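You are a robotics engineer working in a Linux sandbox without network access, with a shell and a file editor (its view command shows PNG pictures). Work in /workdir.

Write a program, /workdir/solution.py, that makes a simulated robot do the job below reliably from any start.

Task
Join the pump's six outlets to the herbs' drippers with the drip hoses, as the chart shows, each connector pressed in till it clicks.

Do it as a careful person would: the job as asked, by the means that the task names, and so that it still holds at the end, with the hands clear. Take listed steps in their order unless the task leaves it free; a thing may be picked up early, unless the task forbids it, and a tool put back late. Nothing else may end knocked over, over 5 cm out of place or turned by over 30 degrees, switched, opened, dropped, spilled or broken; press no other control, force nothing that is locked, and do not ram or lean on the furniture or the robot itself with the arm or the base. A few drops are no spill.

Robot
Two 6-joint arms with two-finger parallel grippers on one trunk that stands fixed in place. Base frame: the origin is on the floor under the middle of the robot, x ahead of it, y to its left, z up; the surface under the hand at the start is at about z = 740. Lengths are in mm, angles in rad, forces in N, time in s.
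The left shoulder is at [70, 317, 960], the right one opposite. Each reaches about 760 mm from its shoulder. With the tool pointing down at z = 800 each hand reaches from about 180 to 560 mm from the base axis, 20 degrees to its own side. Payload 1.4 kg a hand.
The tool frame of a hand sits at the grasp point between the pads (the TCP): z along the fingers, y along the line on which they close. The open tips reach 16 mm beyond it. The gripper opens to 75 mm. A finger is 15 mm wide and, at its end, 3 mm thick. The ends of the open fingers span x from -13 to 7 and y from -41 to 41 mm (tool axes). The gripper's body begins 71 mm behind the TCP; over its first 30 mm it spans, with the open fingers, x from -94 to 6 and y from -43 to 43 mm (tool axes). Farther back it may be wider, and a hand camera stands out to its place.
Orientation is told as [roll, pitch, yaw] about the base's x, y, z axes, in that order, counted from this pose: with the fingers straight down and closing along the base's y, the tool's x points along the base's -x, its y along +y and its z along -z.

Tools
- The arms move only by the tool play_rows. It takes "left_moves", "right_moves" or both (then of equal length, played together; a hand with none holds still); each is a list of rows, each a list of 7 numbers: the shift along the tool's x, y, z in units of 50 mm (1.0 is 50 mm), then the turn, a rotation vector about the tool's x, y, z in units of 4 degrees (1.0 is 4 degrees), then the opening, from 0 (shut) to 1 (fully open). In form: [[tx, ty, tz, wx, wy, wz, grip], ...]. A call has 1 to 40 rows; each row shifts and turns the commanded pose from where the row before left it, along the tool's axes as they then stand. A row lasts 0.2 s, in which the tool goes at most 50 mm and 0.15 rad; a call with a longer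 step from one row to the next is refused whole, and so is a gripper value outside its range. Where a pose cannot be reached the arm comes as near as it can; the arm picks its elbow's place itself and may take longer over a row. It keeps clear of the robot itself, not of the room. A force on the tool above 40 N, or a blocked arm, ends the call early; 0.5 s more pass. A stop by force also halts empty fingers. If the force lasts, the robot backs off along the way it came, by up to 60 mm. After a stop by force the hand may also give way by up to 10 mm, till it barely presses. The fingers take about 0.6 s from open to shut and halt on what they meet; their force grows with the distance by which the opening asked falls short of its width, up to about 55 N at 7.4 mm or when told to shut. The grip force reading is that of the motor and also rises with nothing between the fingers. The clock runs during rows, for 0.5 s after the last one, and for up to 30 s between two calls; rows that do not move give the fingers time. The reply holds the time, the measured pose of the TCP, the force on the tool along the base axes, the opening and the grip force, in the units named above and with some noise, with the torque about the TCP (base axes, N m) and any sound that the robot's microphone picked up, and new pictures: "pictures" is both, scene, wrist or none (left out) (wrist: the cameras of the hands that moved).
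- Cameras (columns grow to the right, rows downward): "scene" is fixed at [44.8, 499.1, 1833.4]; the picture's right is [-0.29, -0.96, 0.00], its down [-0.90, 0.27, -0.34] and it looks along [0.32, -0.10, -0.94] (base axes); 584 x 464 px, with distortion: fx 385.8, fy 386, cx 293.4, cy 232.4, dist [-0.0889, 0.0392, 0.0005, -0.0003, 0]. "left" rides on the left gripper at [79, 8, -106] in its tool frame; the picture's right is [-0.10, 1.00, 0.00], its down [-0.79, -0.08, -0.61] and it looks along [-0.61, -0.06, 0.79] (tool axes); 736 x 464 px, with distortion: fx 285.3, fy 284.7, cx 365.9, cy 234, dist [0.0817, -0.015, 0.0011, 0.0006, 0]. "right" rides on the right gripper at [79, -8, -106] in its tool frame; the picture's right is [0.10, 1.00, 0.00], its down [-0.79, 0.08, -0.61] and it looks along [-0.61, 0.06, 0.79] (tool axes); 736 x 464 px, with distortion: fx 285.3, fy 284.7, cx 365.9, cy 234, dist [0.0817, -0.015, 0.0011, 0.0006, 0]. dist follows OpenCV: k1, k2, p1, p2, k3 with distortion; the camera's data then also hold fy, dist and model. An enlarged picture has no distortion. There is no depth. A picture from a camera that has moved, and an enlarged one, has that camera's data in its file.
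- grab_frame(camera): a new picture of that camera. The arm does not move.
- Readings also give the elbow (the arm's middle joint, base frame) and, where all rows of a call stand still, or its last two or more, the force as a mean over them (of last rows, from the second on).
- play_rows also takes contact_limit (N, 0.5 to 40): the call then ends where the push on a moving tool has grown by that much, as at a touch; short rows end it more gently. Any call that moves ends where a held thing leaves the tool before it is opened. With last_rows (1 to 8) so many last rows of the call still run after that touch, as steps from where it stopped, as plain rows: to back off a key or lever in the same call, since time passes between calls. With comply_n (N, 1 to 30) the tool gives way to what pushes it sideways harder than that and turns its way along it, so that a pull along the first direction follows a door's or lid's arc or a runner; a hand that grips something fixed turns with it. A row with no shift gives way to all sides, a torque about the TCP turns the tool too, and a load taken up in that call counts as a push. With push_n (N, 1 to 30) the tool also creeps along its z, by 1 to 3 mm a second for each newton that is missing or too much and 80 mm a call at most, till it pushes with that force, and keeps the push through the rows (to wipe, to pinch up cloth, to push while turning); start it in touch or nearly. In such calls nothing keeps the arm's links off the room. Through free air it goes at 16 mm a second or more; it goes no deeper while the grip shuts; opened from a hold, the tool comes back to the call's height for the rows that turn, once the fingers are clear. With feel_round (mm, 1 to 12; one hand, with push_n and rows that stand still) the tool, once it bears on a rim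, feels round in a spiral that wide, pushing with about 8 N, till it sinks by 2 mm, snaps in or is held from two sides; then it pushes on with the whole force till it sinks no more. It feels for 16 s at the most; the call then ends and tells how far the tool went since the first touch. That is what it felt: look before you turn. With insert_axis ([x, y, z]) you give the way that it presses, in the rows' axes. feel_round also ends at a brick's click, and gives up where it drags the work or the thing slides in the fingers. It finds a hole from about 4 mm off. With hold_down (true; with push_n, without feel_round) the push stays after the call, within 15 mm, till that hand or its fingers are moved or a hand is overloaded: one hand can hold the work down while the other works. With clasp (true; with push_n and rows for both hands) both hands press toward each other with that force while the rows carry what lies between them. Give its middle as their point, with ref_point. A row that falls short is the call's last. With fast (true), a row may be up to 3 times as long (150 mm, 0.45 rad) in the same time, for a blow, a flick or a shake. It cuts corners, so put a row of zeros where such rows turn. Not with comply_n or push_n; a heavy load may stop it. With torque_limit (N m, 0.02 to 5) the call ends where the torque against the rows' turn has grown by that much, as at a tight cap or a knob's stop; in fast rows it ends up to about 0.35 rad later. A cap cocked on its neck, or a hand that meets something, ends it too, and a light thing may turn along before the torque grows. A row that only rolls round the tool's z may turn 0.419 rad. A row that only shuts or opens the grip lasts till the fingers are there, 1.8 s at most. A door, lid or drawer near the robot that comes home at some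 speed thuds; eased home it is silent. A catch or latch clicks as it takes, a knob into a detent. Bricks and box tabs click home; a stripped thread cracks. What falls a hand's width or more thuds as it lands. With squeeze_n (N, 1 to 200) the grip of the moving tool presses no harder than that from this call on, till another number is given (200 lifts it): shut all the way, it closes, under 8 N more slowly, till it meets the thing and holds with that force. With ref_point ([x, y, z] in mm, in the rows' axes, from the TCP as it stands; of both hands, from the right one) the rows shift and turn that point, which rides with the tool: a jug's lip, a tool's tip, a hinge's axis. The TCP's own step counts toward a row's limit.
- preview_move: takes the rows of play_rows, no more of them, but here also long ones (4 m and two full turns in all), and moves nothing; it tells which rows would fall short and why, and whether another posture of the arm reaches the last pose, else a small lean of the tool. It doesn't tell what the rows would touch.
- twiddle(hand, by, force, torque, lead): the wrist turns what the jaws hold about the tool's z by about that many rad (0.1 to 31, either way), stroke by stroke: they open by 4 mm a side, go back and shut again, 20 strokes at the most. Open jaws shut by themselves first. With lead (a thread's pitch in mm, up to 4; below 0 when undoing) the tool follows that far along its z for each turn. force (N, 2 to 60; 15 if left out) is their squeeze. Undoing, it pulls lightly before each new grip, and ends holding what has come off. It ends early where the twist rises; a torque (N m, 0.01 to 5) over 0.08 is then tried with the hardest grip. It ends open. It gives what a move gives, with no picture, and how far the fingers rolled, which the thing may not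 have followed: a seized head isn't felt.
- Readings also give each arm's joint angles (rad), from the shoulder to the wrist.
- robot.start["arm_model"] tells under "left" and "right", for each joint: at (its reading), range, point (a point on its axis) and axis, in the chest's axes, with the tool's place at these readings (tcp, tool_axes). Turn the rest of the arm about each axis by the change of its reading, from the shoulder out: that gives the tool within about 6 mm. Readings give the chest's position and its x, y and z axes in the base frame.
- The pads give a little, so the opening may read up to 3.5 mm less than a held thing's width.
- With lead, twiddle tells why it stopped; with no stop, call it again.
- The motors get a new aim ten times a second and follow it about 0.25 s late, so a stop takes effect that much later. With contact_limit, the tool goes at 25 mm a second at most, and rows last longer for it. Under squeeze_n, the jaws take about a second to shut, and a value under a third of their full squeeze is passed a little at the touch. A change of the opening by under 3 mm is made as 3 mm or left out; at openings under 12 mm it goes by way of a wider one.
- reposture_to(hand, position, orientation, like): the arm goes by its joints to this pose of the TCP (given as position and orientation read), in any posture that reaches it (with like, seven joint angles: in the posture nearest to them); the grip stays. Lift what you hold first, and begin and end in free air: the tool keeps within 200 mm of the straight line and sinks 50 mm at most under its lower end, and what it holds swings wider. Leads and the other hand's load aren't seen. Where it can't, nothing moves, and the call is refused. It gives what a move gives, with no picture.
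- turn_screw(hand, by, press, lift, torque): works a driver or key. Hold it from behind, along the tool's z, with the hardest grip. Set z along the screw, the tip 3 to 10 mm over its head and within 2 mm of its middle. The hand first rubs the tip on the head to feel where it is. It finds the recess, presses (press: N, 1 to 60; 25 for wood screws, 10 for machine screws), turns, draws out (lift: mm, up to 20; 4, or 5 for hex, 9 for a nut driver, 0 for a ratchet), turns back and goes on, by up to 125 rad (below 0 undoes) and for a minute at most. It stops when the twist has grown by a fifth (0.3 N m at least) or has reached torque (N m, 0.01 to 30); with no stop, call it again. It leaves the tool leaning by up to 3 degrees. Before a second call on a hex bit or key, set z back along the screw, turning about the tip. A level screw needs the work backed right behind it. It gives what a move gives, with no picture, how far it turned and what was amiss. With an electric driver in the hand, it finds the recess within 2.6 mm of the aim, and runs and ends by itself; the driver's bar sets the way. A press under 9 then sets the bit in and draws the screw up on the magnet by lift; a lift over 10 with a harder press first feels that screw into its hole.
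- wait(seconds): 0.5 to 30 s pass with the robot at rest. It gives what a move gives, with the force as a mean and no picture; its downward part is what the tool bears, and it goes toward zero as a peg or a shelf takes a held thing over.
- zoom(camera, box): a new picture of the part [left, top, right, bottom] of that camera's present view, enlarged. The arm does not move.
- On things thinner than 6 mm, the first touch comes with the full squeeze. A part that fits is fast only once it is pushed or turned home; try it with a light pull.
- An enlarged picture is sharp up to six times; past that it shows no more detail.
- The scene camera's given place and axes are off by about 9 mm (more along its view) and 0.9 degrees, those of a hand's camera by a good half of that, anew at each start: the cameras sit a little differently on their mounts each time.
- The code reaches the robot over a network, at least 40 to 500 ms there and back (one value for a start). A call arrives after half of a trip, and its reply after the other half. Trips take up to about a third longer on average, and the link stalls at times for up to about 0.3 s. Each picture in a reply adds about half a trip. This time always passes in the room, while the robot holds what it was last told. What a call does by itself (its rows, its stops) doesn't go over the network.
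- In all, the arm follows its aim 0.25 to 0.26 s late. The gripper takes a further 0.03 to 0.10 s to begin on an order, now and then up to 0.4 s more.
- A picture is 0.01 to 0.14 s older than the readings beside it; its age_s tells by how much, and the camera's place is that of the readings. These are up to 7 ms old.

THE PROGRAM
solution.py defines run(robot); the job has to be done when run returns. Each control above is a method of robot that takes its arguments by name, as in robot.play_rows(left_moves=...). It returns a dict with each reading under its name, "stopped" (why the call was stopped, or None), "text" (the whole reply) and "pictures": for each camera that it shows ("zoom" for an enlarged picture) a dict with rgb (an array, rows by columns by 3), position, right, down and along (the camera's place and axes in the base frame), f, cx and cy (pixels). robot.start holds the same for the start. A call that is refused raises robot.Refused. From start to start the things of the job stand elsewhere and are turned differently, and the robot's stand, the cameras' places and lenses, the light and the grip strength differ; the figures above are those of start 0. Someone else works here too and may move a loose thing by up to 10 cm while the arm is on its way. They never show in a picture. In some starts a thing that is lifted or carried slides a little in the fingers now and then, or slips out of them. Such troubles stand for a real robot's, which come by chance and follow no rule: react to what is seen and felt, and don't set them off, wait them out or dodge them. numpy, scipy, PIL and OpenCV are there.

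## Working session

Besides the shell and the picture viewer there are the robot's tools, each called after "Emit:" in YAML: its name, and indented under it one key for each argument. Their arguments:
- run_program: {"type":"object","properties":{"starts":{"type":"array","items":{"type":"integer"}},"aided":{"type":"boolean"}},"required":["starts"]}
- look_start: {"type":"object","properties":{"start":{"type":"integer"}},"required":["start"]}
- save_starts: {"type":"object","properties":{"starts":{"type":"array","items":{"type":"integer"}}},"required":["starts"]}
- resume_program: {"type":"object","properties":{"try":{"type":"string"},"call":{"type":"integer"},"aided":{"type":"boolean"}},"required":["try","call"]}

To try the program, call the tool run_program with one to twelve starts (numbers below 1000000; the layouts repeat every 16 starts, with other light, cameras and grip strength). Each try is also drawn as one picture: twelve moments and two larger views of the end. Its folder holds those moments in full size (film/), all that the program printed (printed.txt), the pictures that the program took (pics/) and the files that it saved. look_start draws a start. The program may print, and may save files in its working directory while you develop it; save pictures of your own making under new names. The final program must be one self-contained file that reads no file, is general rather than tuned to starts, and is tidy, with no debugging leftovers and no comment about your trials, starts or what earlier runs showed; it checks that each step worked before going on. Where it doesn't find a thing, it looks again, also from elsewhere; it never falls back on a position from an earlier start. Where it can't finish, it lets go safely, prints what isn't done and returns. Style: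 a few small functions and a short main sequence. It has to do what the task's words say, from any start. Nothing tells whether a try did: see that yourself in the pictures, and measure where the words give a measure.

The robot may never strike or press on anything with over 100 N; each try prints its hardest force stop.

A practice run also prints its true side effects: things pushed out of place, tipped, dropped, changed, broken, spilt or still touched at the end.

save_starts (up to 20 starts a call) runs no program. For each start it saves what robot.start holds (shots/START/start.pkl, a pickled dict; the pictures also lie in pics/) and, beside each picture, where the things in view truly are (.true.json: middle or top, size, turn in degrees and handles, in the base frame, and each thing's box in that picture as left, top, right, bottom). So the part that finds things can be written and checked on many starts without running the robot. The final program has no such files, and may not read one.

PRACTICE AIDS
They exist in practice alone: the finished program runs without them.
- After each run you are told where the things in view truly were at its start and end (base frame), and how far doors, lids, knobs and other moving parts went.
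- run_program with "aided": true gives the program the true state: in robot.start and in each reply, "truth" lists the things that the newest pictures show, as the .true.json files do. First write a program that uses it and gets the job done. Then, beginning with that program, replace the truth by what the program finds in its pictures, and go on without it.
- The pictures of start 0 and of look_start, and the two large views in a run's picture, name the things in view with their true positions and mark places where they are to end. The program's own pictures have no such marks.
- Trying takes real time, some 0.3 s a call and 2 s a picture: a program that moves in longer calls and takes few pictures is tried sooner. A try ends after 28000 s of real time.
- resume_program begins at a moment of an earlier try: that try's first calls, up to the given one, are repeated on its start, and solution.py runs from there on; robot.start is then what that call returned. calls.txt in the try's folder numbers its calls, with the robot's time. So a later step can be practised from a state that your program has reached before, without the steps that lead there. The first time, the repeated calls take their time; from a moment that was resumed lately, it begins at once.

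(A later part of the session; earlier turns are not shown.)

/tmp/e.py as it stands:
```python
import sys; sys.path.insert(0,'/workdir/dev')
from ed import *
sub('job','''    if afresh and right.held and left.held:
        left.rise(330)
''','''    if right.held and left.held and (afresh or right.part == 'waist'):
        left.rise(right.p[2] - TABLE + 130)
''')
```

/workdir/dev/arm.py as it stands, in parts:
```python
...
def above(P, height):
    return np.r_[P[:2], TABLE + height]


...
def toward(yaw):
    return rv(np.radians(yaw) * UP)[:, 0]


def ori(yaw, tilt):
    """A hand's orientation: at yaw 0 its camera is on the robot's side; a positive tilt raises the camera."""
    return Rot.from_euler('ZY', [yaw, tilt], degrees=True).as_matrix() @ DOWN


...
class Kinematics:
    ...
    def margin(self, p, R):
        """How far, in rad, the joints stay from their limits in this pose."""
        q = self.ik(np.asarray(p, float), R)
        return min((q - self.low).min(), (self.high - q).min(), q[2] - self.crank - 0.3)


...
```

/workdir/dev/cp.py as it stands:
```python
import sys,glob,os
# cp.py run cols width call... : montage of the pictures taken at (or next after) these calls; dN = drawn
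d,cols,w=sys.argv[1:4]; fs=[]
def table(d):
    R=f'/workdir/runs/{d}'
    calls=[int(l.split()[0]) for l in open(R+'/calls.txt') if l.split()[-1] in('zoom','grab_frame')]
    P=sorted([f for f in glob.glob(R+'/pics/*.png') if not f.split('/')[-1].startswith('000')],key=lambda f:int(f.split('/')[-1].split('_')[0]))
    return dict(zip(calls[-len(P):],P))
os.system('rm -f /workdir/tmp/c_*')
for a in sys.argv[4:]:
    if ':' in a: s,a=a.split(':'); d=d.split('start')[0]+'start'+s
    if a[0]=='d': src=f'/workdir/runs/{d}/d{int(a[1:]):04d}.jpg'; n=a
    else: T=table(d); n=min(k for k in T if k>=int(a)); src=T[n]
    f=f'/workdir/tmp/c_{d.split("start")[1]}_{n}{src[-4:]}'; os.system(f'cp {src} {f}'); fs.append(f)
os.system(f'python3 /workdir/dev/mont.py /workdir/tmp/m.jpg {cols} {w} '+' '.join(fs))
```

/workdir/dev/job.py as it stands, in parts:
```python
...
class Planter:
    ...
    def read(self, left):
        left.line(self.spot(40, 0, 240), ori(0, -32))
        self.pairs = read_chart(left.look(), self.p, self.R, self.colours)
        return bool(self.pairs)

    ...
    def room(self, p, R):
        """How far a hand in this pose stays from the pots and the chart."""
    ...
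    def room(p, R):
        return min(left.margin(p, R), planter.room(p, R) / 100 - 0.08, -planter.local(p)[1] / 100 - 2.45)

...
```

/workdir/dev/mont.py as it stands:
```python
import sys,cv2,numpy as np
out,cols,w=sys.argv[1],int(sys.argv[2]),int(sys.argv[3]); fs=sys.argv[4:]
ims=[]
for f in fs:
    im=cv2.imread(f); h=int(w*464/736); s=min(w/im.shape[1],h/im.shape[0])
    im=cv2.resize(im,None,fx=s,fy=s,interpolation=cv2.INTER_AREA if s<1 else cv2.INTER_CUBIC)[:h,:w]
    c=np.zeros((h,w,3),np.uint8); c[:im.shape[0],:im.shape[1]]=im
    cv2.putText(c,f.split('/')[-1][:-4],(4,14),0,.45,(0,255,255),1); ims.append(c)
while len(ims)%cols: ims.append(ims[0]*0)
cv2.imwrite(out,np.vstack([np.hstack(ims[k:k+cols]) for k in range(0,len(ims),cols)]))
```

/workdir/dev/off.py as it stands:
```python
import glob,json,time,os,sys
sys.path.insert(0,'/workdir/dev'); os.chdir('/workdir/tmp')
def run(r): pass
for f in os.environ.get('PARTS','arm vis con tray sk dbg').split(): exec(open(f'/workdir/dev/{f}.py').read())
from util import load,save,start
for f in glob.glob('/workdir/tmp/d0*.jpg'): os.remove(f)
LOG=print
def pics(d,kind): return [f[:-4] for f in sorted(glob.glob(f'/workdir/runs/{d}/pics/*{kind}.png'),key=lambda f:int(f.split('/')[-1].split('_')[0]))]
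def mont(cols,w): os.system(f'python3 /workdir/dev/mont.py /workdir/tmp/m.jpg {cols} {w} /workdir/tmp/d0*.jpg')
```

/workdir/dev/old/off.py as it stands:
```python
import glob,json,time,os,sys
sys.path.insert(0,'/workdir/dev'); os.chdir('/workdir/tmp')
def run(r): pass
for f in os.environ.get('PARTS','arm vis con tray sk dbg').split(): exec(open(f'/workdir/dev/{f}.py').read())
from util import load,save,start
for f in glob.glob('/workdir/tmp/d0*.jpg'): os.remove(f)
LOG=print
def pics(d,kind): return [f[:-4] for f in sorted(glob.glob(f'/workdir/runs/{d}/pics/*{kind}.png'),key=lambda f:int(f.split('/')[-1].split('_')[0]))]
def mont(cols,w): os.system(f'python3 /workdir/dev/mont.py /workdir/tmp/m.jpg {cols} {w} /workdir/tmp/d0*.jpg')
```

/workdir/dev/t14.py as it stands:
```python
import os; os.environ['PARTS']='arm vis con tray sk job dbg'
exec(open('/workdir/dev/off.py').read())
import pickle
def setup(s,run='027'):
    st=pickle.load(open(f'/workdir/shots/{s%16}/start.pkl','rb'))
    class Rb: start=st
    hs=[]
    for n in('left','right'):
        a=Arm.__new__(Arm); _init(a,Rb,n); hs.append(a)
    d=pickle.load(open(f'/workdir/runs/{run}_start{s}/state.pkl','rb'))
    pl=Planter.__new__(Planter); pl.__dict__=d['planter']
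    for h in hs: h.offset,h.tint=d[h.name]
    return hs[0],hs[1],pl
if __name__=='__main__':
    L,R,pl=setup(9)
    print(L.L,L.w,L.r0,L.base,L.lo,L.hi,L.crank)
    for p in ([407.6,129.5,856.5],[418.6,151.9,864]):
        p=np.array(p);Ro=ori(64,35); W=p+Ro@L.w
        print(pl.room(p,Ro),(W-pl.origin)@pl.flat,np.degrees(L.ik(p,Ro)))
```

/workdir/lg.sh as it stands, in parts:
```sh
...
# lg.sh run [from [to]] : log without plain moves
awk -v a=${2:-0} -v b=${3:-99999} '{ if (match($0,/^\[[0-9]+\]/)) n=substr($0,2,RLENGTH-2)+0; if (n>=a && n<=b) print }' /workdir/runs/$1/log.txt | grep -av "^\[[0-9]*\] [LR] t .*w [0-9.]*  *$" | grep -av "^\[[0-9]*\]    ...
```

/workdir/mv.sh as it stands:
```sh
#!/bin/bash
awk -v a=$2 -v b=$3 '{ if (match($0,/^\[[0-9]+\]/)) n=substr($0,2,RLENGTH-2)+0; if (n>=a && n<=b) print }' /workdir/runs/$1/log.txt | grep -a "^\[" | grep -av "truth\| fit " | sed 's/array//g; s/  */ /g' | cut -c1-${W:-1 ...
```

```bash
cd /workdir; for s in 290 530 403 371; do n=$(grep -a FREED runs/056_start$s/log.txt | tr -d '[' | cut -d']' -f1); echo $s; ./mv.sh 056_start$s $((n+12)) $((n+34)) | grep " R t [0-9.]* 1 " | tail -4 | cut -c1-130; done
cat > dev/t58.py <<'E'
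exec(open('/workdir/dev/t14.py').read().split("if __name__")[0])
for s in (514,531,501,504,508,509):
    L,R,pl=setup(s,'055'); print('bench',pl.bench)
    for way in (73,77):
      P=lambda d,h=55:above(pl.bench+d*toward(way),h)
      print(way,'drag',[round(R.margin(P(d,h),ori(way,-32)),2) for d,h in((100,300),(60,255),(-100,170),(-200,35))],'R',[(round(R.margin(P(d),ori(way,-32)),2),round(R.room(P(d),ori(way,-32)))) for d in(-280,-300,-320)],'L',[(round(L.margin(P(d),ori(y,-10)),2),round(pl.room(P(d),ori(y,-10)))) for d in (130,) for y in(way,way-180)])
L,R,pl=setup(514,'055')
for t in (-90,-50,30): print(t,[round(R.margin(above(pl.bench+d*toward(75),h),ori(75+t,-32)),2) for d,h in((100,300),(60,255))])
E
python3 dev/t58.py 2>&1 | sed 's/np.float64//g' | tail -40; python3 dev/cp.py 056_start355 3 600 474 290:427 530:456 403:490 371:502 355:492
```

```text
290
[423] R t 622.4 1 cmd [ 256.9 -309.5 795. ] err [1.6 5.2 1.8] [ 1.6 -0.7 0.2] F [0.2 3.4 1.5] w 12.8 
[424] R t 623.3 1 cmd [ 254. -319.1 795. ] err [1.3 7.5 2.3] [ 2.3 -0.8 0.2] F [-0.4 4.8 0.8] w 12.8 
[425] R t 624.2 1 cmd [ 251.1 -328.7 795. ] err [ 0.8 10.3 2.8] [ 3.1 -0.7 0.1] F [-0.1 5.8 0.2] w 12.8 
[426] R t 625.1 1 cmd [ 248.1 -338.2 795. ] err [ 1.4 13.3 4.5] [ 4.1 -0.9 -0.2] F [1.6 8.6 0. ] w 12.8 
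530
[452] R t 656.5 1 cmd [ 256.9 -309.9 795. ] err [1. 3.5 0.5] [ 1.1 -0.1 0. ] F [-0.7 4.3 -0.2] w 12.5 
[453] R t 657.4 1 cmd [ 254. -319.5 795. ] err [0.7 6.9 1.6] [ 2. -0.2 -0.1] F [-0.2 4.3 -1. ] w 12.5 
[454] R t 658.3 1 cmd [ 251.1 -329.1 795. ] err [0.4 9.8 2.7] [ 2.9 -0.4 -0.2] F [ 2.8 3.8 -0.8] w 12.5 
[455] R t 659.3 1 cmd [ 248.1 -338.6 795. ] err [ 1. 11.8 2.7] [ 3.3 -0.3 -0.2] F [ 0.9 8.2 -0.3] w 12.5 
403
[486] R t 713.2 1 cmd [ 296.9 -347. 795. ] err [0.6 1.1 2.2] [ 0.8 -0.2 -0. ] F [-0.4 2.6 -0.8] w 12.7 
[487] R t 714.0 1 cmd [ 294. -356.6 795. ] err [0.7 2.3 0.9] [ 1.1 -0.2 0. ] F [-0.7 3.9 0.9] w 12.7 
[488] R t 714.7 1 cmd [ 291.1 -366.2 795. ] err [1.1 4. 1.4] [ 1.6 -0.5 -0.1] F [0.5 4.8 1. ] w 12.7 
[489] R t 715.5 1 cmd [ 288.1 -375.7 795. ] err [1.8 6.8 0.7] [ 2.3 -0.5 -0.2] F [0.1 4.7 0.5] w 12.7 
371
[498] R t 790.0 1 cmd [ 296.9 -346.7 795. ] err [-1.1 2.6 1.2] [ 0.4 -0. -0.1] F [-1. 2.8 -0.1] w 12.4 
[499] R t 790.9 1 cmd [ 294. -356.3 795. ] err [-1. 4.1 0.8] [ 0.8 -0.2 -0.2] F [-1.4 1.4 1.3] w 12.4 
[500] R t 791.8 1 cmd [ 291.1 -365.8 795. ] err [-1.2 5.8 1. ] [ 1.4 -0.2 -0.2] F [-0.2 3.5 0.9] w 12.4 
[501] R t 792.7 1 cmd [ 288.1 -375.4 795. ] err [-0.1 7.8 1.6] [ 2. -0.4 -0.3] F [-0.3 4.5 0.1] w 12.4 
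bench [330.   -70.75 740.  ]
73 drag [(0.45), (0.67), (0.76), (0.36)] R [((0.29), 15), ((0.18), 9), ((0.07), 3)] L [((0.14), 31), ((0.82), 40)]
77 drag [(0.43), (0.64), (0.8), (0.44)] R [((0.23), 36), ((0.13), 31), ((0.04), 27)] L [((0.06), 31), ((0.85), 41)]
bench [ 370.   -108.43  740.  ]
73 drag [(0.39), (0.61), (0.8), (0.57)] R [((0.22), 55), ((0.13), 49), ((0.04), 43)] L [((0.13), 31), ((0.67), 40)]
77 drag [(0.37), (0.58), (0.75), (0.51)] R [((0.16), 72), ((0.08), 69), ((0.01), 67)] L [((0.05), 31), ((0.71), 39)]
bench [344.82 -68.34 740.  ]
73 drag [(0.42), (0.65), (0.81), (0.42)] R [((0.34), 29), ((0.23), 23), ((0.13), 18)] L [((0.17), 31), ((0.79), 41)]
77 drag [(0.4), (0.62), (0.84), (0.5)] R [((0.28), 50), ((0.18), 46), ((0.09), 41)] L [((0.09), 31), ((0.82), 41)]
bench [330.   -50.85 740.  ]
73 drag [(0.43), (0.67), (0.78), (0.34)] R [((0.4), 15), ((0.28), 9), ((0.16), 3)] L [((0.18), 31), ((0.84), 39)]
77 drag [(0.42), (0.65), (0.82), (0.42)] R [((0.33), 36), ((0.23), 31), ((0.12), 27)] L [((0.1), 31), ((0.87), 40)]
bench [ 370.   -120.61  740.  ]
73 drag [(0.4), (0.6), (0.77), (0.54)] R [((0.17), 55), ((0.08), 49), ((0.0), 43)] L [((0.1), 31), ((0.64), 41)]
77 drag [(0.37), (0.57), (0.72), (0.46)] R [((0.12), 72), ((0.04), 69), ((-0.03), 67)] L [((0.02), 31), ((0.68), 41)]
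bench [341.5 -59.4 740. ]
73 drag [(0.42), (0.65), (0.81), (0.39)] R [((0.38), 26), ((0.26), 20), ((0.16), 14)] L [((0.18), 31), ((0.81), 41)]
77 drag [(0.4), (0.63), (0.85), (0.48)] R [((0.31), 47), ((0.21), 43), ((0.12), 38)] L [((0.1), 31), ((0.84), 41)]
-90 [(0.02), (0.35)]
-50 [(0.47), (0.71)]
30 [(0.11), (0.35)]
```

View /workdir/tmp/m.jpg

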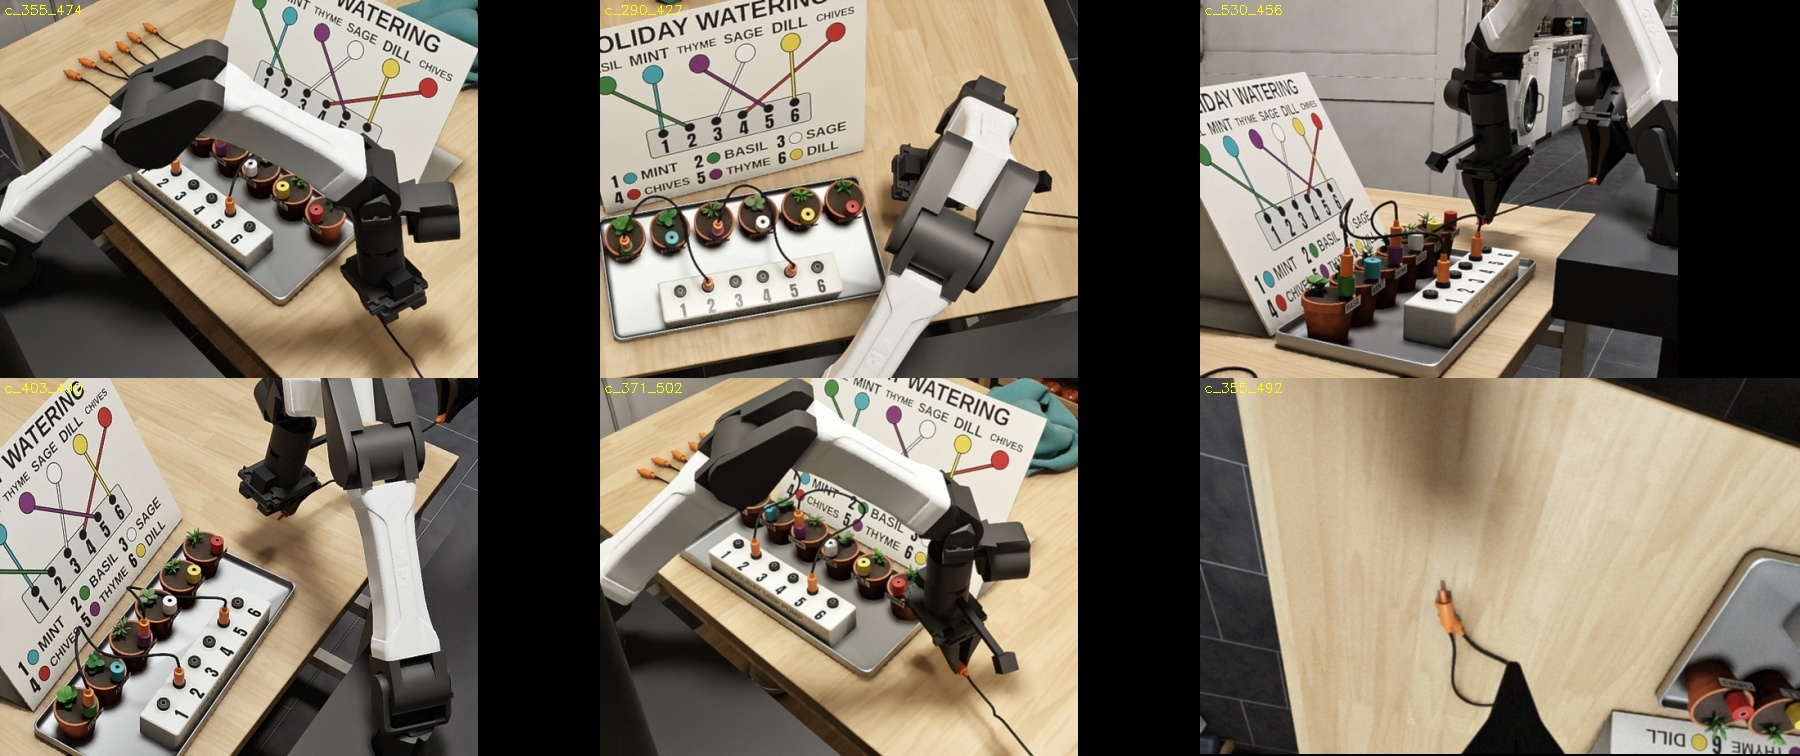

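```bash
cd /workdir; ls; wc -l dev/*.py | tail -20; cat mk.sh fin.sh; cat tmp/e.py
```

```text
dev
fin.sh
fl.sh
lg.sh
mk.sh
mv.sh
pics
runs
shots
solution.py
start0
tmp
tr.sh
    28 dev/t50.py
    26 dev/t51.py
    13 dev/t52.py
    17 dev/t53.py
    26 dev/t54.py
    20 dev/t55.py
     1 dev/t56.py
    21 dev/t57.py
     8 dev/t58.py
     9 dev/t59.py
     7 dev/t6.py
    12 dev/t7.py
     5 dev/t8.py
    12 dev/t9.py
    10 dev/t_ik.py
    13 dev/t_tip.py
   145 dev/tray.py
    32 dev/util.py
    58 dev/vis.py
  3102 total
#!/bin/bash
cd /workdir; cat dev/arm.py dev/vis.py dev/con.py dev/tray.py dev/sk.py "$@" dev/dbg.py > solution.py; python3 -m pyflakes solution.py 2>/dev/null; python3 -c "compile(open('solution.py').read(),'s','exec')"
#!/bin/bash
cd /workdir; cat dev/arm.py dev/vis.py dev/con.py dev/tray.py dev/sk.py dev/job.py | grep -v '#D$' > solution.py; python3 -c "compile(open('solution.py').read(),'s','exec')"


class _Done(BaseException): pass
_advance = advance
def advance(right, left, planter, *a):
    if _N[0] > 950: LOG('GIVEUP'); raise _Done
    if len(planter.plugged) >= 6: raise _Done
    _advance(right, left, planter, *a)
_run0 = run
def run(robot):
    try: _run0(robot)
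    except _Done: print('cut short')
```

```bash
cd /workdir; cat dev/job.py
```

```text
# ---- The job

class Planter:
    """The tray with the pump and the pots, the chart behind it, and how far the job has got.

    The bench is the part of the table on its right that both hands reach.
    """

    def __init__(self):
        self.p = self.R = self.origin = self.flat = self.bench = self.colours = None
        self.pairs, self.mouths, self.plugged, self.clicked, self.caught = [], {}, {}, set(), []
        self.corner, self.tugs = np.array([180, -210, 0]), 0

    def find(self, left):
        """Find the pump, read the chart and note all sockets; looks from other places as long as that fails."""
        left.g = 75
        for x, y in ((230, 330), (290, 260), (230, 400), (215, 270), (300, 370)):
            if self.locate(left, np.array([x, y, 1010]), -15) and self.locate(left, self.spot(30, (y - 330) / 3, 190), -10):
                if self.read(left) and self.survey_all(left):
                    self.bench = self.spot(30, -400, 0)
                    self.bench[0] = np.clip(self.bench[0], 330, 370)
                    return
                left.rise(240)
        raise Trouble('the pump or its chart is not to be seen')

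    def locate(self, left, p, tilt):
        left.line(p, ori(0, tilt))
        view = left.look()
        p, R = find_pump(view)
        fits = [fit_planter(view, p + shift * R[:, 1], R) for shift in (0, -40, 40)]
        self.p, self.R, agreed = max(fits, key=lambda fit: len(fit[2]))
        LOG('pump', self.p, np.degrees(rlog(self.R)), [fit[2] for fit in fits])  #D
        self.origin, self.flat = above(self.p, 0), rv(np.radians(heading(self.R[:, 0])) * UP)
        self.colours = dripper_colours(view, self.p, self.R)
        return len(agreed) >= 8

    def read(self, left):
        left.line(self.spot(40, 0, 240), ori(0, -32))
        self.pairs = read_chart(left.look(), self.p, self.R, self.colours)
        return bool(self.pairs)

    def survey(self, left, socket, wish):
        """Note where the socket's mouth seems to be for a hand that is about to plug it, at a yaw near the one wished."""
        mouth = self.p + self.R @ SOCKETS[socket]
        yaw = max(wish + np.arange(-50, 51, 5),
                  key=lambda yaw: min(left.room(mouth + 100 * UP, ori(yaw, -SLANT)), 20) - abs(yaw - wish) / 100)
        R = ori(yaw, -SLANT)
        over = [(above(left.p, 240), left.R), (above(mouth, 240), R)] if socket < 7 else []
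        left.route(*over, (mouth + 38 * UP, R))
        self.p, self.R, agreed = fit_planter(left.look(), self.p, self.R)
        LOG('survey', socket, yaw, self.p + self.R @ SOCKETS[socket] - mouth, np.degrees(rlog(self.R)), agreed)  #D
        self.mouths[socket] = self.p + self.R @ SOCKETS[socket], self.R, yaw
        return len(agreed) >= 2

    def survey_all(self, left):
        wishes = [(a, np.clip(heading(self.flat @ (SOCKETS[b] - SOCKETS[a])), -50, 50)) for a, b in self.pairs]
        return all(self.survey(left, *wish) for wish in wishes + [(dripper, -20) for _, dripper in self.pairs])

    def follow(self, left, socket):
        """Look from over a socket whether the planter has been moved, and correct the places of all sockets if so."""
        mouth, R, yaw = self.mouths[socket]
        steer(left, mouth + 90 * UP, ori(yaw, -SLANT))
        view, p = left.look(), mouth - R @ SOCKETS[socket]
        fits = [fit_planter(view, p + R @ [x, y, 0], R) for x, y in product((0, -28, 28, -56, 56), repeat=2)]
        q, S, agreed = max(fits, key=lambda fit: len(fit[2]) - np.linalg.norm(fit[0] - p) / 35)
        LOG('follow', socket, q + S @ SOCKETS[socket] - mouth, np.degrees(rlog(S @ R.T)), agreed, [len(fit[2]) for fit in fits])  #D
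        if len(agreed) >= 4 and np.linalg.norm((q + S @ SOCKETS[socket] - mouth)[:2]) > 4:
            self.mouths = {k: (q + S @ R.T @ (m - p), S @ R.T @ M, turn) for k, (m, M, turn) in self.mouths.items()}

    def spot(self, back, left, height):
        return self.origin + self.flat @ [back, left, height]

    def local(self, P):
        return (P - self.origin) @ self.flat

    def beside(self, P):
        return abs(self.local(P)[1]) > 205

    def near_bench(self, hand):
        """Spots on which this hand can lay a connector for the right hand to take by its pin."""
        xs = (30, 0, -30) if hand.name == 'left' else (75, 100)
        return [self.bench + [x, y, 0] for y in range(-50, 60, 20) for x in xs]

    def behind_bench(self):
        """Spots on which the right hand can lay a hose out of the way."""
        return [self.bench + [x, y, 0] for x in (150, 190) for y in range(-120, 81, 20)]

    def room(self, p, R):
        """How far a hand in this pose stays from the pots and the chart."""
        back, left, height = self.local(p + BULK @ R.T).T
        pots = np.maximum(np.abs(left) - 205, height - np.interp(back, [-110, -20, 60, 150, 230], [0, 90, 110, 110, 0]))
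        back, left = back - min(self.corner[0], 180), left - self.corner[1]
        chart = np.maximum(np.abs(left - 205) - 205, height - np.interp(back, [-30, 160, 270], [0, 255, 0]))
        return min(pots.min(), chart.min())


def scan(hand, spot, yaw, tilt):
    """Enlarged picture of the table round the spot."""
    hand.g, R = 0, ori(yaw, tilt)
    places = [spot + height * (UP - 0.36 * toward(yaw)) for height in (280, 240, 200)]
    hand.line(max(places, key=lambda p: min(hand.margin(p, R), 0.03)), R)
    return hand.zoom(spot, 170)


def ease(hand, planter, p, R):
    """Above 0 where the hand can come down into this pose; 0.3 where it does so with room to spare."""
    return min(hand.margin(p, R), hand.margin(p + 70 * UP, R), hand.room(p, R) / 100 - 0.05, planter.room(p, R) / 100 - 0.05, 0.3)


def hoist(hand, planter, goal):
    """Lift a hanging hose off the table, or clear of the planter, on the way to the goal."""
    if planter.local(hand.p)[1] < -230:
        hand.rise(330)
    else:
        hand.rise(240)
        azimuths = np.linspace(heading(hand.p - hand.base), heading(goal - hand.base), 5)
        hand.route(*((hand.base + 350 * toward(azimuth) + 380 * UP, ori(azimuth, -85)) for azimuth in azimuths))


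def lay_down(hand, planter, spots):
    """Lay the hose that hangs from the hand on the first of these spots that is within reach."""
    axis = hand.held[1]
    yaw = -75 if axis[0] < 0 else 60 if hand.name == 'left' else 15 + chance(30)
    p, R = max(((spot + 14 * UP, ori(yaw, tilt)) for spot, tilt in product(spots, (-45, -30, -10, 10, 30))),
               key=lambda o: min(ease(hand, planter, *o), 0.15) - abs(o[1][2] @ axis) / 50)
    p = p - UP * min(R[2] @ part for part in (CORNER, hand.held[0] + 11 * axis, hand.held[0] - 32 * axis))
    hoist(hand, planter, p)
    hand.route((above(p + 80 * toward(heading(R @ axis)), 330), R), (p + 100 * UP, R), (p + 40 * UP, R), step=25)
    touch_down(hand, p + 18 * UP, R, 18)
    hand.grip(40)
    hand.route((p + 100 * UP, R), (above(p, 300), R))


def withdraw(hand):
    """Let go and draw the fingers back, or another way where there is no room behind."""
    hand.grip(max(hand.g, 26))
    ways = [hand.p + 40 * UP + way for way in (-50 * hand.R[:, 2], [20, 0, 0], [0, 40 * np.sign(hand.base[1]), -20])]
    for p in sorted(ways, key=lambda p: -min(hand.room(p, hand.R), 100 * hand.margin(p, hand.R), 8)):
        with suppress(Trouble):
            hand.line(p, step=20)
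            break


def park(hand):
    """Move a hand up and out of the other's way."""
    azimuth = 45 if hand.name == 'left' else -10
    hand.route((above(hand.p, max(hand.p[2] - TABLE, 280)), hand.R),
               (above(hand.base + 270 * toward(azimuth), 320), ori(azimuth, -35)))


def lift_any(hand, planter, view, connectors):
    """Pick up the connector that is easiest to take by its body or by its collar."""
    def merit(option):
        opening, face, axis, tilt, sense, back = option
        spots = (face - back * axis + side * (opening / 2 + 1) * np.cross(axis, UP) for side in (1, -1))
        clutter = sum(litter(view, P, opening / 4, (face, axis)) for P in spots) / 2
        effort = back / 250 + abs(tilt + 10) / 1000 + np.linalg.norm(face - hand.base) / 2000
        liking = sense * (0.05 if hand.name == 'left' else -0.05) + chance(0.03)
        return ease(hand, planter, *waist_pose(*option[1:])) - clutter - effort + liking
    grasps = product(connectors, (-45, -30, -10, 10, 25), ((28, 1, 12), (28, -1, 12), (16, -1, 38)))
    pick_waist(hand, *max(((opening, *c, tilt, sense, back) for c, tilt, (opening, sense, back) in grasps), key=merit))


def by_distance(connectors, P):
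    return sorted(connectors, key=lambda c: np.linalg.norm(c[0] - P))


def by_litter(view, spots):
    return sorted(spots, key=lambda P: litter(view, P, 45) + chance(0.005))


def curls_left(face, axis, connectors):
    """Whether the nearest other connector lies to the left of this one's hose."""
    return any(np.cross(other - face, axis)[2] > 0 for other, _ in by_distance(connectors, face)[1:2])


def find_caught(right, planter):
    """Note where the chart's corner stands, and the ends of a hose that is caught in the chart and would drag it along."""
    view, planter.caught = scan(right, planter.bench + [20, 0, 0], 10, -15), []
    corner, connectors = chart_corner(view, planter.spot(*planter.corner), planter.flat, 100), find_lying(view, planter.beside)
    if corner is not None and connectors:
        nearest = by_distance(connectors, corner)[0][0]
        planter.corner = planter.local(above(view.on_table(corner - view.pos, nearest[2] - TABLE - 7), 0))
        for face, axis in connectors:
            if runs_under(view, face, axis, corner, planter.flat) and not planter.caught:
                planter.caught = by_distance(connectors, face)[:2]
    STATE(right.other, right, planter); LOG('CAUGHT', planter.caught, planter.corner)  #D


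def search(hand, planter, vary):
    """Look for loose connectors on this hand's side of the planter; gives the last picture and those that it shows."""
    sides = {'right': [(planter.bench + [x, 0, 0], 10, tilt) for x, tilt in ((20, -15), (160, -15), (-30, -4))],
             'left': [(planter.spot(110, 430, 0), 50, -15), (planter.spot(30, 380, 0), 50, -4)]}
    park(hand.other)
    for spot, yaw, tilt in sides[hand.name]:
        view = scan(hand, spot, yaw + vary * (chance(40) - 20), tilt)
        connectors = [c for c in find_lying(view, planter.beside)
                      if all(np.linalg.norm(c[0] - end) > 28 for end, _ in planter.caught)]
        for c in connectors: LOG('lying', c, litter(view, c[0] + 16 * c[1], 13, c)); DRAW(view, *c)  #D
        if connectors:
            break
    return view, connectors


def take_first_end(right, planter, view, candidates, connectors):
    """Try the connectors whose pins are clear and within reach, the easiest first."""
    def merit(option):
        face, axis, tilt = option
        return ease(right, planter, *pin_pose(*option)) - 10 * litter_at_pin(view, face, axis) - (tilt + 32) / 100
    options = [max(((*c, tilt) for tilt in (-32, -24)), key=merit) for c in candidates]
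    for option in sorted(options, key=lambda option: chance(0.05) - merit(option)):
        LOG('option', option, merit(option))  #D
        if merit(option) > 0.07 and not right.held:
            right.curl = curls_left(*option[:2], connectors)
            pick_pin(right, *option)


def fetch(right, left, planter, vary):
    """Get one end of a loose hose into the right hand, or move a hose so that this can be done next."""
    for hand in (right, left):
        view, connectors = search(hand, planter, vary)
        if connectors:
            break
        if planter.caught and planter.tugs < 3:
            free_caught(right, left, planter)
            return
    else:
        raise Trouble('no loose hose is to be seen')
    in_the_way = [c for c in connectors if hand is right and c[0][0] < planter.bench[0] + 70]
    spots = planter.near_bench(hand)
    if len(in_the_way) > 2:
        spots = planter.behind_bench()
    elif hand is right and not vary:
        take_first_end(right, planter, view, in_the_way or connectors, connectors)
    if not right.held:
        lift_any(hand, planter, view, in_the_way or connectors)
        lay_down(hand, planter, by_litter(view, spots) if hand is right else spots)


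def meeting(right, left, end, vary=False):
    """Pose in which the right hand holds out a connector whose hose leads to the given place."""
    face, axis = right.held

    def pose(yaw, slope, distance):
        R = ori(yaw, slope - np.degrees(np.arctan2(axis[0], axis[2])))
        return above(end, 190) - distance * toward(yaw) - R @ face, R

    def merit(option):
        _, slope, distance = option
        p, R = pose(*option)
        q, S = rear_pose(p + R @ face, R @ axis, R[:, 1])
        reach = min(right.margin(p, R), left.margin(q, S), left.margin(q - 70 * S @ [-0.3, 0, 1], S) + 0.05)
        liking = vary * chance(0.15) - abs(distance - 170) / 1000 - abs(slope - 40) / 500
        return min(reach, right.room(p, R) / 100, 0.18) + liking
    return pose(*max(product(range(50, 111, 5), (30, 40, 50), range(110, 211, 20)), key=merit))


def pass_first_end(right, left, planter):
    """The right hand lifts the hose and gives its end to the left hand."""
    p, R = meeting(right, left, planter.bench + [70, 150, 0])
    right.rise(140)
    hoist(right, planter, p)
    right.route((p + [0, -130, 120], ori(50, -50)), (p + [0, -80, 50], ori(55, -65)), (p, R))
    hand_over(right, left)


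def landing(right, left, planter, view, vary):
    """Poses in which the left hand lets the hose's free end down on a clear part of the table and drags it flat."""
    def drags(spot, yaw):
        way = (45, 120), (120, 105), (145, 115), (170, 125)
        return [(above(spot + drag * toward(yaw), height), ori(yaw, 35)) for drag, height in way]

    def merit(option):
        spot, yaw = option
        end, nearest = spot + [25, 25, 7], spot + [-20 - 35 * vary, 25, 7]
        room = min(min(left.margin(*pose), planter.room(*pose) / 100 - 0.08) for pose in drags(spot, yaw))
        grasp = ease(right, planter, *pin_pose(nearest, -toward(yaw), -32)) / 2
        return (3 * min(room, grasp, planter.local(nearest)[0] / 100 + 0.75, 0.1)
                - 4 * litter(view, end, 65) - abs(yaw - 45) / 800 - (spot - planter.bench)[1] / 2000 + chance(0.02))
    spots = [planter.bench + [x, y, 0] for x in range(-75, 50, 15) for y in range(-90, 100, 20)]
    spot, yaw = max(product(spots, (35, 45, 55, 65)), key=merit)
    LOG('landing', (spot, yaw), right.curl)  #D
    if right.curl:
        descent = [(above(spot, 325), ori(0, -30)), (above(spot, 300), ori(0, -30)), (above(spot, 195), ori(yaw, 35))]
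    else:
        descent = [(above(spot + [0, 50, 0], height), ori(turn, -SLANT)) for height, turn in ((330, 0), (325, -50), (160, -50))]
    return descent + drags(spot, yaw)


def free_end(before, view, where):
    """The connector that has come to lie on the table between two pictures; None unless it is beyond doubt."""
< truncated lines 294-297 >
...ers):
        return new[0]
    return None


def let_down(left, planter):
    """Pose in which the left hand holds the hose lower, so that its free end lies flatter and farther out."""
    def merit(p):
        return min(100 * left.margin(p, left.R), planter.room(p, left.R), 20) - np.linalg.norm(p - start) / 100
    start = above(left.p, max(left.p[2] - TABLE - 35, 50))
    return max((start + [x, y, 0] for x in (0, -15, 15) for y in (0, -15, -30)), key=merit), left.R


def drag_on(right, left, planter, face):
    """Pose to which the left hand pulls the hose, so that its free end follows to where the right hand can take it."""
    def pose(pull, way, yaw, tilt):
        return above(face + (TAUT + pull) * toward(way), 125), ori(yaw, tilt)

    def room(p, R):
        return min(left.margin(p, R), planter.room(p, R) / 100 - 0.08, -planter.local(p)[1] / 100 - 2.45)

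    def merit(option):
        pull, way, yaw, tilt = option
        grasp = pin_pose(above(face + pull * toward(way), 7), -toward(way), -32)
        return min(room(*pose(*option)), ease(right, planter, *grasp) / 2, 0.1) - (pull + abs(yaw - way)) / 5000 + tilt / 2000
    options = [o for o in product((25, 50, 75, 100), range(0, 90, 5), (25, 45, 65), (35, 20)) if room(*pose(*o)) > 0]
    return pose(*max(options, key=merit)) if options else let_down(left, planter)


def lead(left, face, axis):
    """How far a lying connector reaches out from under the left hand."""
    return (face - left.p)[:2] @ axis[:2]


def pick_if_clear(right, left, face, axis):
    """Look closer at the free end, and pick it up if it lies flat and the left hand leaves room."""
    right.g, (p, R) = 26, pin_pose(face, axis, -32)
    right.line(p + 70 * UP, R)
    face, axis = track(right, face, axis, 35, 0.2)
    LOG('lead', lead(left, face, axis), axis[2])  #D
    if lead(left, face, axis) > 24 and axis[2] > -0.3:
        pick_pin(right, face, axis, -32)


def take_second_end(right, left, planter, vary):
    """The left hand lets the other end down on the table, and the right hand picks it up."""
    right.g, middle = 0, planter.bench + [0, -45, 0]
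    lookout = above(middle - 175 * toward(68), 230), ori(68, -35)
    right.line(*lookout)
    hoist(left, planter, middle)
    left.line(above(planter.bench + [0, 60, 0], 330))
    before = right.zoom(middle, 130)
    poses = landing(right, left, planter, before, vary)
    right.curl = not right.curl
    left.route(*poses[:-3], step=15)
    drags = poses[-3:]
    for least_lead, least_ease in [(65, 0.05)] * 2 + [(35, 0.05)] + [(35, -0.03)] * 3:
        left.line(*drags.pop(0), step=15)
        view = right.zoom(middle, 130)
        end = free_end(before, view, lambda P: (P - left.p)[:2] @ left.R[:2, 0] > 15)
        awkward = end and (litter_at_pin(view, *end) > 0.03 or ease(right, planter, *pin_pose(*end, -32)) < least_ease)
        if end and not awkward and lead(left, *end) > least_lead:
            pick_if_clear(right, left, *end)
            if right.held:
                return
            right.g, drags = 0, []
            right.line(*lookout)
        drags = drags or [drag_on(right, left, planter, end[0]) if awkward else let_down(left, planter)]
    raise Trouble('the second end does not lie free')


def lift_both_ends(right, left, planter):
    """The right hand makes way, and the left one turns so that the hose will not wind round its pin; then both rise."""
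    def merit(p):
        apart = min(np.linalg.norm((p - left.p)[:2]), 125)
        return min(ease(right, planter, p, right.R), 0.05) + apart / 400 - np.linalg.norm(p - right.p) / 1000
    start = above(right.p, max(right.p[2] - TABLE, 40))
    right.line(max((start + way * toward(yaw) for way in (0, 30, 60, 90) for yaw in range(180, 301, 20)), key=merit), step=20)
    left.route((above(left.p, 125), left.R), (above(right.p + [20, 105, 0], 240), ori(-60, -SLANT)))
    together({left: (left.p + [0, 70, 0], left.R), right: (above(right.p, 190), right.R)})


def plug_in(left, planter, socket, failures):
    """Press the held connector into the socket and let go of it; without a click, look whether it stands there."""
    if failures:
        planter.follow(left, socket)
    push = find_hole(left, *planter.mouths[socket], reach=11 if failures % 2 else 6)
    face, axis = left.to_base(*left.held)[0] - 3 * UP, -push.up
    with suppress(Trouble):
        seat(left, push, planter.mouths[socket][0])
    with suppress(Trouble):
        left.grip(22)
    if 'snap' in left.heard:
        planter.clicked.add(socket)
    else:
        LOG('NOCLICK', socket)  #D
        track(left, face, axis, 5)
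    planter.plugged[socket] = face, axis, left.R[:, 1]
    left.line(left.p + 50 * UP, step=15)
    left.rise(270)


def plug_first_end(right, left, planter, socket, failures):
    """The right hand keeps the rest of the hose out of the way, differently after each failure."""
    if right.p[2] < TABLE + 120:
        lift_both_ends(right, left, planter)
    mouth, _, yaw = planter.mouths[socket]
    p, R = meeting(right, left, mouth)
    together({left: (above(mouth, 220), ori(yaw, -SLANT)), right: (p + ([0, 0, 0], [-30, 25, 10], [0, 0, 70])[failures % 3], R)})
    plug_in(left, planter, socket, failures)


def pass_second_end(right, left, planter, socket, failures):
    """The right hand gives the other end to the left hand, from a different place after each failure."""
    if failures:
        right.line(*meeting(right, left, planter.mouths[socket][0], vary=True))
    hand_over(right, left)


def plug_second_end(right, left, planter, socket, failures):
    mouth, _, yaw = planter.mouths[socket]
    park(right)
    left.route((left.p + 50 * UP, ori(heading(-left.R[:, 0]), -10)), (above(mouth, 240), ori(yaw, -SLANT)))
    plug_in(left, planter, socket, failures)


def unplug(left, planter, socket):
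    """Take a hose back into the hand after its other end has slipped away."""
    face, axis, side = planter.plugged[socket]
    p, R = rear_pose(face, axis, side)
    left.line(above(p - 100 * R[:, 2], 270), R)
    take_rear(left, face, axis, side)
    pull_out(left, -axis)
    del planter.plugged[socket]
    planter.clicked.discard(socket)


def watch_chart(left, planter, corner, reach):
    """The left camera's picture of the chart's corner, and where the corner stands."""
    view = left.zoom(corner, 30 + reach)
    corner = chart_corner(view, corner, planter.flat, reach)
    if corner is None:
        raise Trouble("the chart's corner is not to be seen")
    return view, corner


def approach_chart(left, planter):
    """Bring the left hand over the chart's corner, looking again on the way; gives the corner's place."""
    left.g, corner, R = 0, planter.spot(*planter.corner), ori(heading(planter.flat[:, 0]), -15)
    left.line(corner + planter.flat @ [-60, 0, 270], R)
    for place, reach in (([-60, 0, 190], 70), ([-10, 0, 130], 25)):
        left.line(corner + planter.flat @ place, R)
        _, corner = watch_chart(left, planter, corner, reach)
    return corner


def steady_chart(left, planter, view, corner):
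    """Set the left fingers against the chart's right edge, just behind and above its corner."""
    def pose(*place):
        return corner + planter.flat @ place - R @ CORNER, R
    R = ori(heading(planter.flat[:, 0]) + 15, -46)
    left.route(pose(10, -25, 130), pose(45, -25, 100), step=15)
    floor = touch_down(left, *pose(45, -25, 25), 45) + R[2] @ CORNER
    corner = view.on_table(corner - view.pos, floor - TABLE)
    left.route(pose(40, -25, 20), pose(30, -20, 20), pose(30, 0, 20), step=5)


def work_loose(right, left, planter, pivot):
    """Rock the held hose sideways out of the chart's foot under a moderate pull, while the left hand steadies the chart."""
    def pose(swing):
        return above(pivot + length * toward(heading(planter.flat[:, 0]) - 90 + swing), 35), ori(80, -45)
    length = 180
    right.line(*pose(0), step=20)
    rest = approach_chart(left, planter)
    for length in range(190, 370, 10):
        right.line(*pose(0))
        view, corner = watch_chart(left, planter, rest, 30)
        if np.linalg.norm(corner - rest) > 3:
            break
    else:
        return
    steady_chart(left, planter, view, corner)
    SCN(left.robot)  #D
    for _ in range(80):
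        lag = (right.pm - right.p) @ planter.flat[:, 1]
        LOG('loose', length, lag, right.force); left.zoom(corner, 70)  #D
        if length > 345 and lag < 4:
            return
        length += np.clip(1.5 * (22 - lag), -10, 25)
        right.route(*map(pose, (0, -10, -20, -10, 0, 8, 0) if lag > 12 else (0,)), step=20)
    raise Trouble('a hose does not come out of the chart')


def stretch(right, left, middle, yaw):
    """Pull the hose taut between the two hands, in line with both of its connectors."""
    def place(distance):
        return above(middle + distance * toward(yaw), 55)
    left.line(place(110), ori(yaw if left.held[1][0] < 0 else yaw - 180, -10), step=20)
    for distance in range(170, 290, 10):
        right.line(place(-distance))
        if right.force @ toward(yaw) > 14:
            break
    SCN(left.robot)  #D
    right.line(place(-170))


def straighten(right, left, planter):
    """Take the kink out of the hose that the right hand holds, and lay it on the bench."""
    middle, yaw = planter.bench, 73
    way = (40, 300), (0, 130), (-150, 35)
    right.rise(300)
    right.route(*((above(middle + drag * toward(yaw), height), ori(yaw, -32)) for drag, height in way), step=20)
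    view = scan(left, middle, -40, -15)
    ends = [c for c in find_lying(view, planter.beside) if np.linalg.norm(c[0] - right.p) > 100]
    for c in ends: LOG('lying', c); DRAW(view, *c)  #D
    if len(ends) == 1:
        lift_any(left, planter, view, ends)
        stretch(right, left, middle, yaw)
        withdraw(left)
    park(left)
    lay_down(right, planter, planter.near_bench(right))


def free_caught(right, left, planter):
    """Take the caught hose by the end that comes from behind the chart, work it loose and straighten it."""
    face, axis = min(planter.caught, key=lambda c: planter.local(c[0])[1])
    planter.tugs += 1
    with suppress(Trouble):
        pick_waist(right, 28, face, axis, -32, -1, 12)
        work_loose(right, left, planter, planter.spot(*planter.corner) + right.pm - face)
        planter.caught = []
    if planter.caught:
        with suppress(Trouble):
            if right.held:
                right.line(above(right.pm + 50 * planter.flat[:, 1], 28))
        withdraw(right)
    withdraw(left)
    park(left)
    if planter.caught:
        find_caught(right, planter)
    else:
        LOG('FREED')  #D
        straighten(right, left, planter)


def recover(right, left, planter, tethered, afresh):
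    """Move the empty hands clear; to go back a step, let go of one end of the hose too."""
    if right.held and left.held and (afresh or right.part == 'waist'):
        with suppress(Trouble):
            left.rise(right.p[2] - TABLE + 130)
        right.grip(26)
        afresh = False
    elif left.held and not right.held and left.p[2] > right.p[2]:
        with suppress(Trouble):
            left.rise(260)
    for hand in (right, left):
        if not hand.held or afresh and tethered:
            withdraw(hand)
            park(hand)
    for hand in (right, left):
        if hand.held and (afresh or hand.part == 'waist'):
            lay_down(hand, planter, planter.near_bench(hand))


def advance(right, left, planter, outlet, dripper, failures):
    """Take the next step toward joining the outlet and the dripper."""
    if dripper not in planter.plugged:
        if left.held and right.held:
            plug_first_end(right, left, planter, dripper, failures)
        elif left.held:
            take_second_end(right, left, planter, vary=failures > 0)
        elif right.held:
            pass_first_end(right, left, planter)
        else:
            fetch(right, left, planter, vary=failures % 2)
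    elif left.held:
        plug_second_end(right, left, planter, outlet, failures)
    elif right.held:
        pass_second_end(right, left, planter, dripper, failures)
    else:
        unplug(left, planter, dripper)


def join(right, left, planter, outlet, dripper):
    """Join the outlet and the dripper with a hose, trying again where a step fails."""
    steps = failures = 0
    while steps < 48 or dripper in planter.plugged:
        steps += 1
        try:
            if failures:
                tethered = dripper in planter.plugged
                recover(right, left, planter, tethered, afresh=failures % (6 if tethered else 3) == 0)
            if outlet in planter.plugged:
                SCN(left.robot); LOG('JOINED', outlet, dripper)  #D
                return
            advance(right, left, planter, outlet, dripper, failures)
            failures = 0
        except (Trouble, ValueError, left.robot.Refused):
            LOG('TROUBLE', WHAT(), WHERE()); SCN(left.robot)  #D
            failures += 1
            if failures > 9:
                raise
    raise Trouble('a hose takes too many steps')


def look_round(right, left, planter):
    """Calibrate the hand cameras, read the chart, find all sockets and see whether a hose is caught."""
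    calibrate(right, [(np.array([300 + 25 * (k % 3), -80 - 25 * k, 930]), ori(10, 0)) for k in range(7)])
    calibrate(left, [(np.array([300 - 25 * (k % 3), 560 + 14 * k, 930]), ori(35, 0)) for k in range(7)])
    planter.find(left)
    park(left)
    find_caught(right, planter)


def finish(right, left, planter):
    """Let go of what the hands still hold and move them clear."""
    for _ in range(3):
        with suppress(Trouble):
            if left.held or right.held:
                recover(right, left, planter, tethered=len(planter.plugged) % 2, afresh=True)
            park(right)
            park(left)
            break


def report(planter):
    """Print what is not done."""
    if not planter.pairs:
        print('No outlet is joined to its dripper.')
    if planter.caught:
        print('One hose is caught in the chart and was left there.')
    for outlet, dripper in sorted(planter.pairs):
        if outlet not in planter.plugged:
            print(f'Outlet {outlet + 1} is not joined to its dripper.')
        elif not {outlet, dripper} <= planter.clicked:
            print(f'Outlet {outlet + 1} is joined, but one of its two clicks was not heard.')


def run(robot):
    right, left, planter = Arm(robot, 'right'), Arm(robot, 'left'), Planter()
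    right.other, left.other = left, right
    for _ in range(2):
        try:
            if not planter.plugged:
                look_round(right, left, planter)
            for pot in ORDER:
                join(right, left, planter, *planter.pairs[pot])
            break
        except (Trouble, ValueError, robot.Refused) as trouble:
            print(f'A step has failed: {trouble}.')
        finally:
            finish(right, left, planter)
    report(planter)
```

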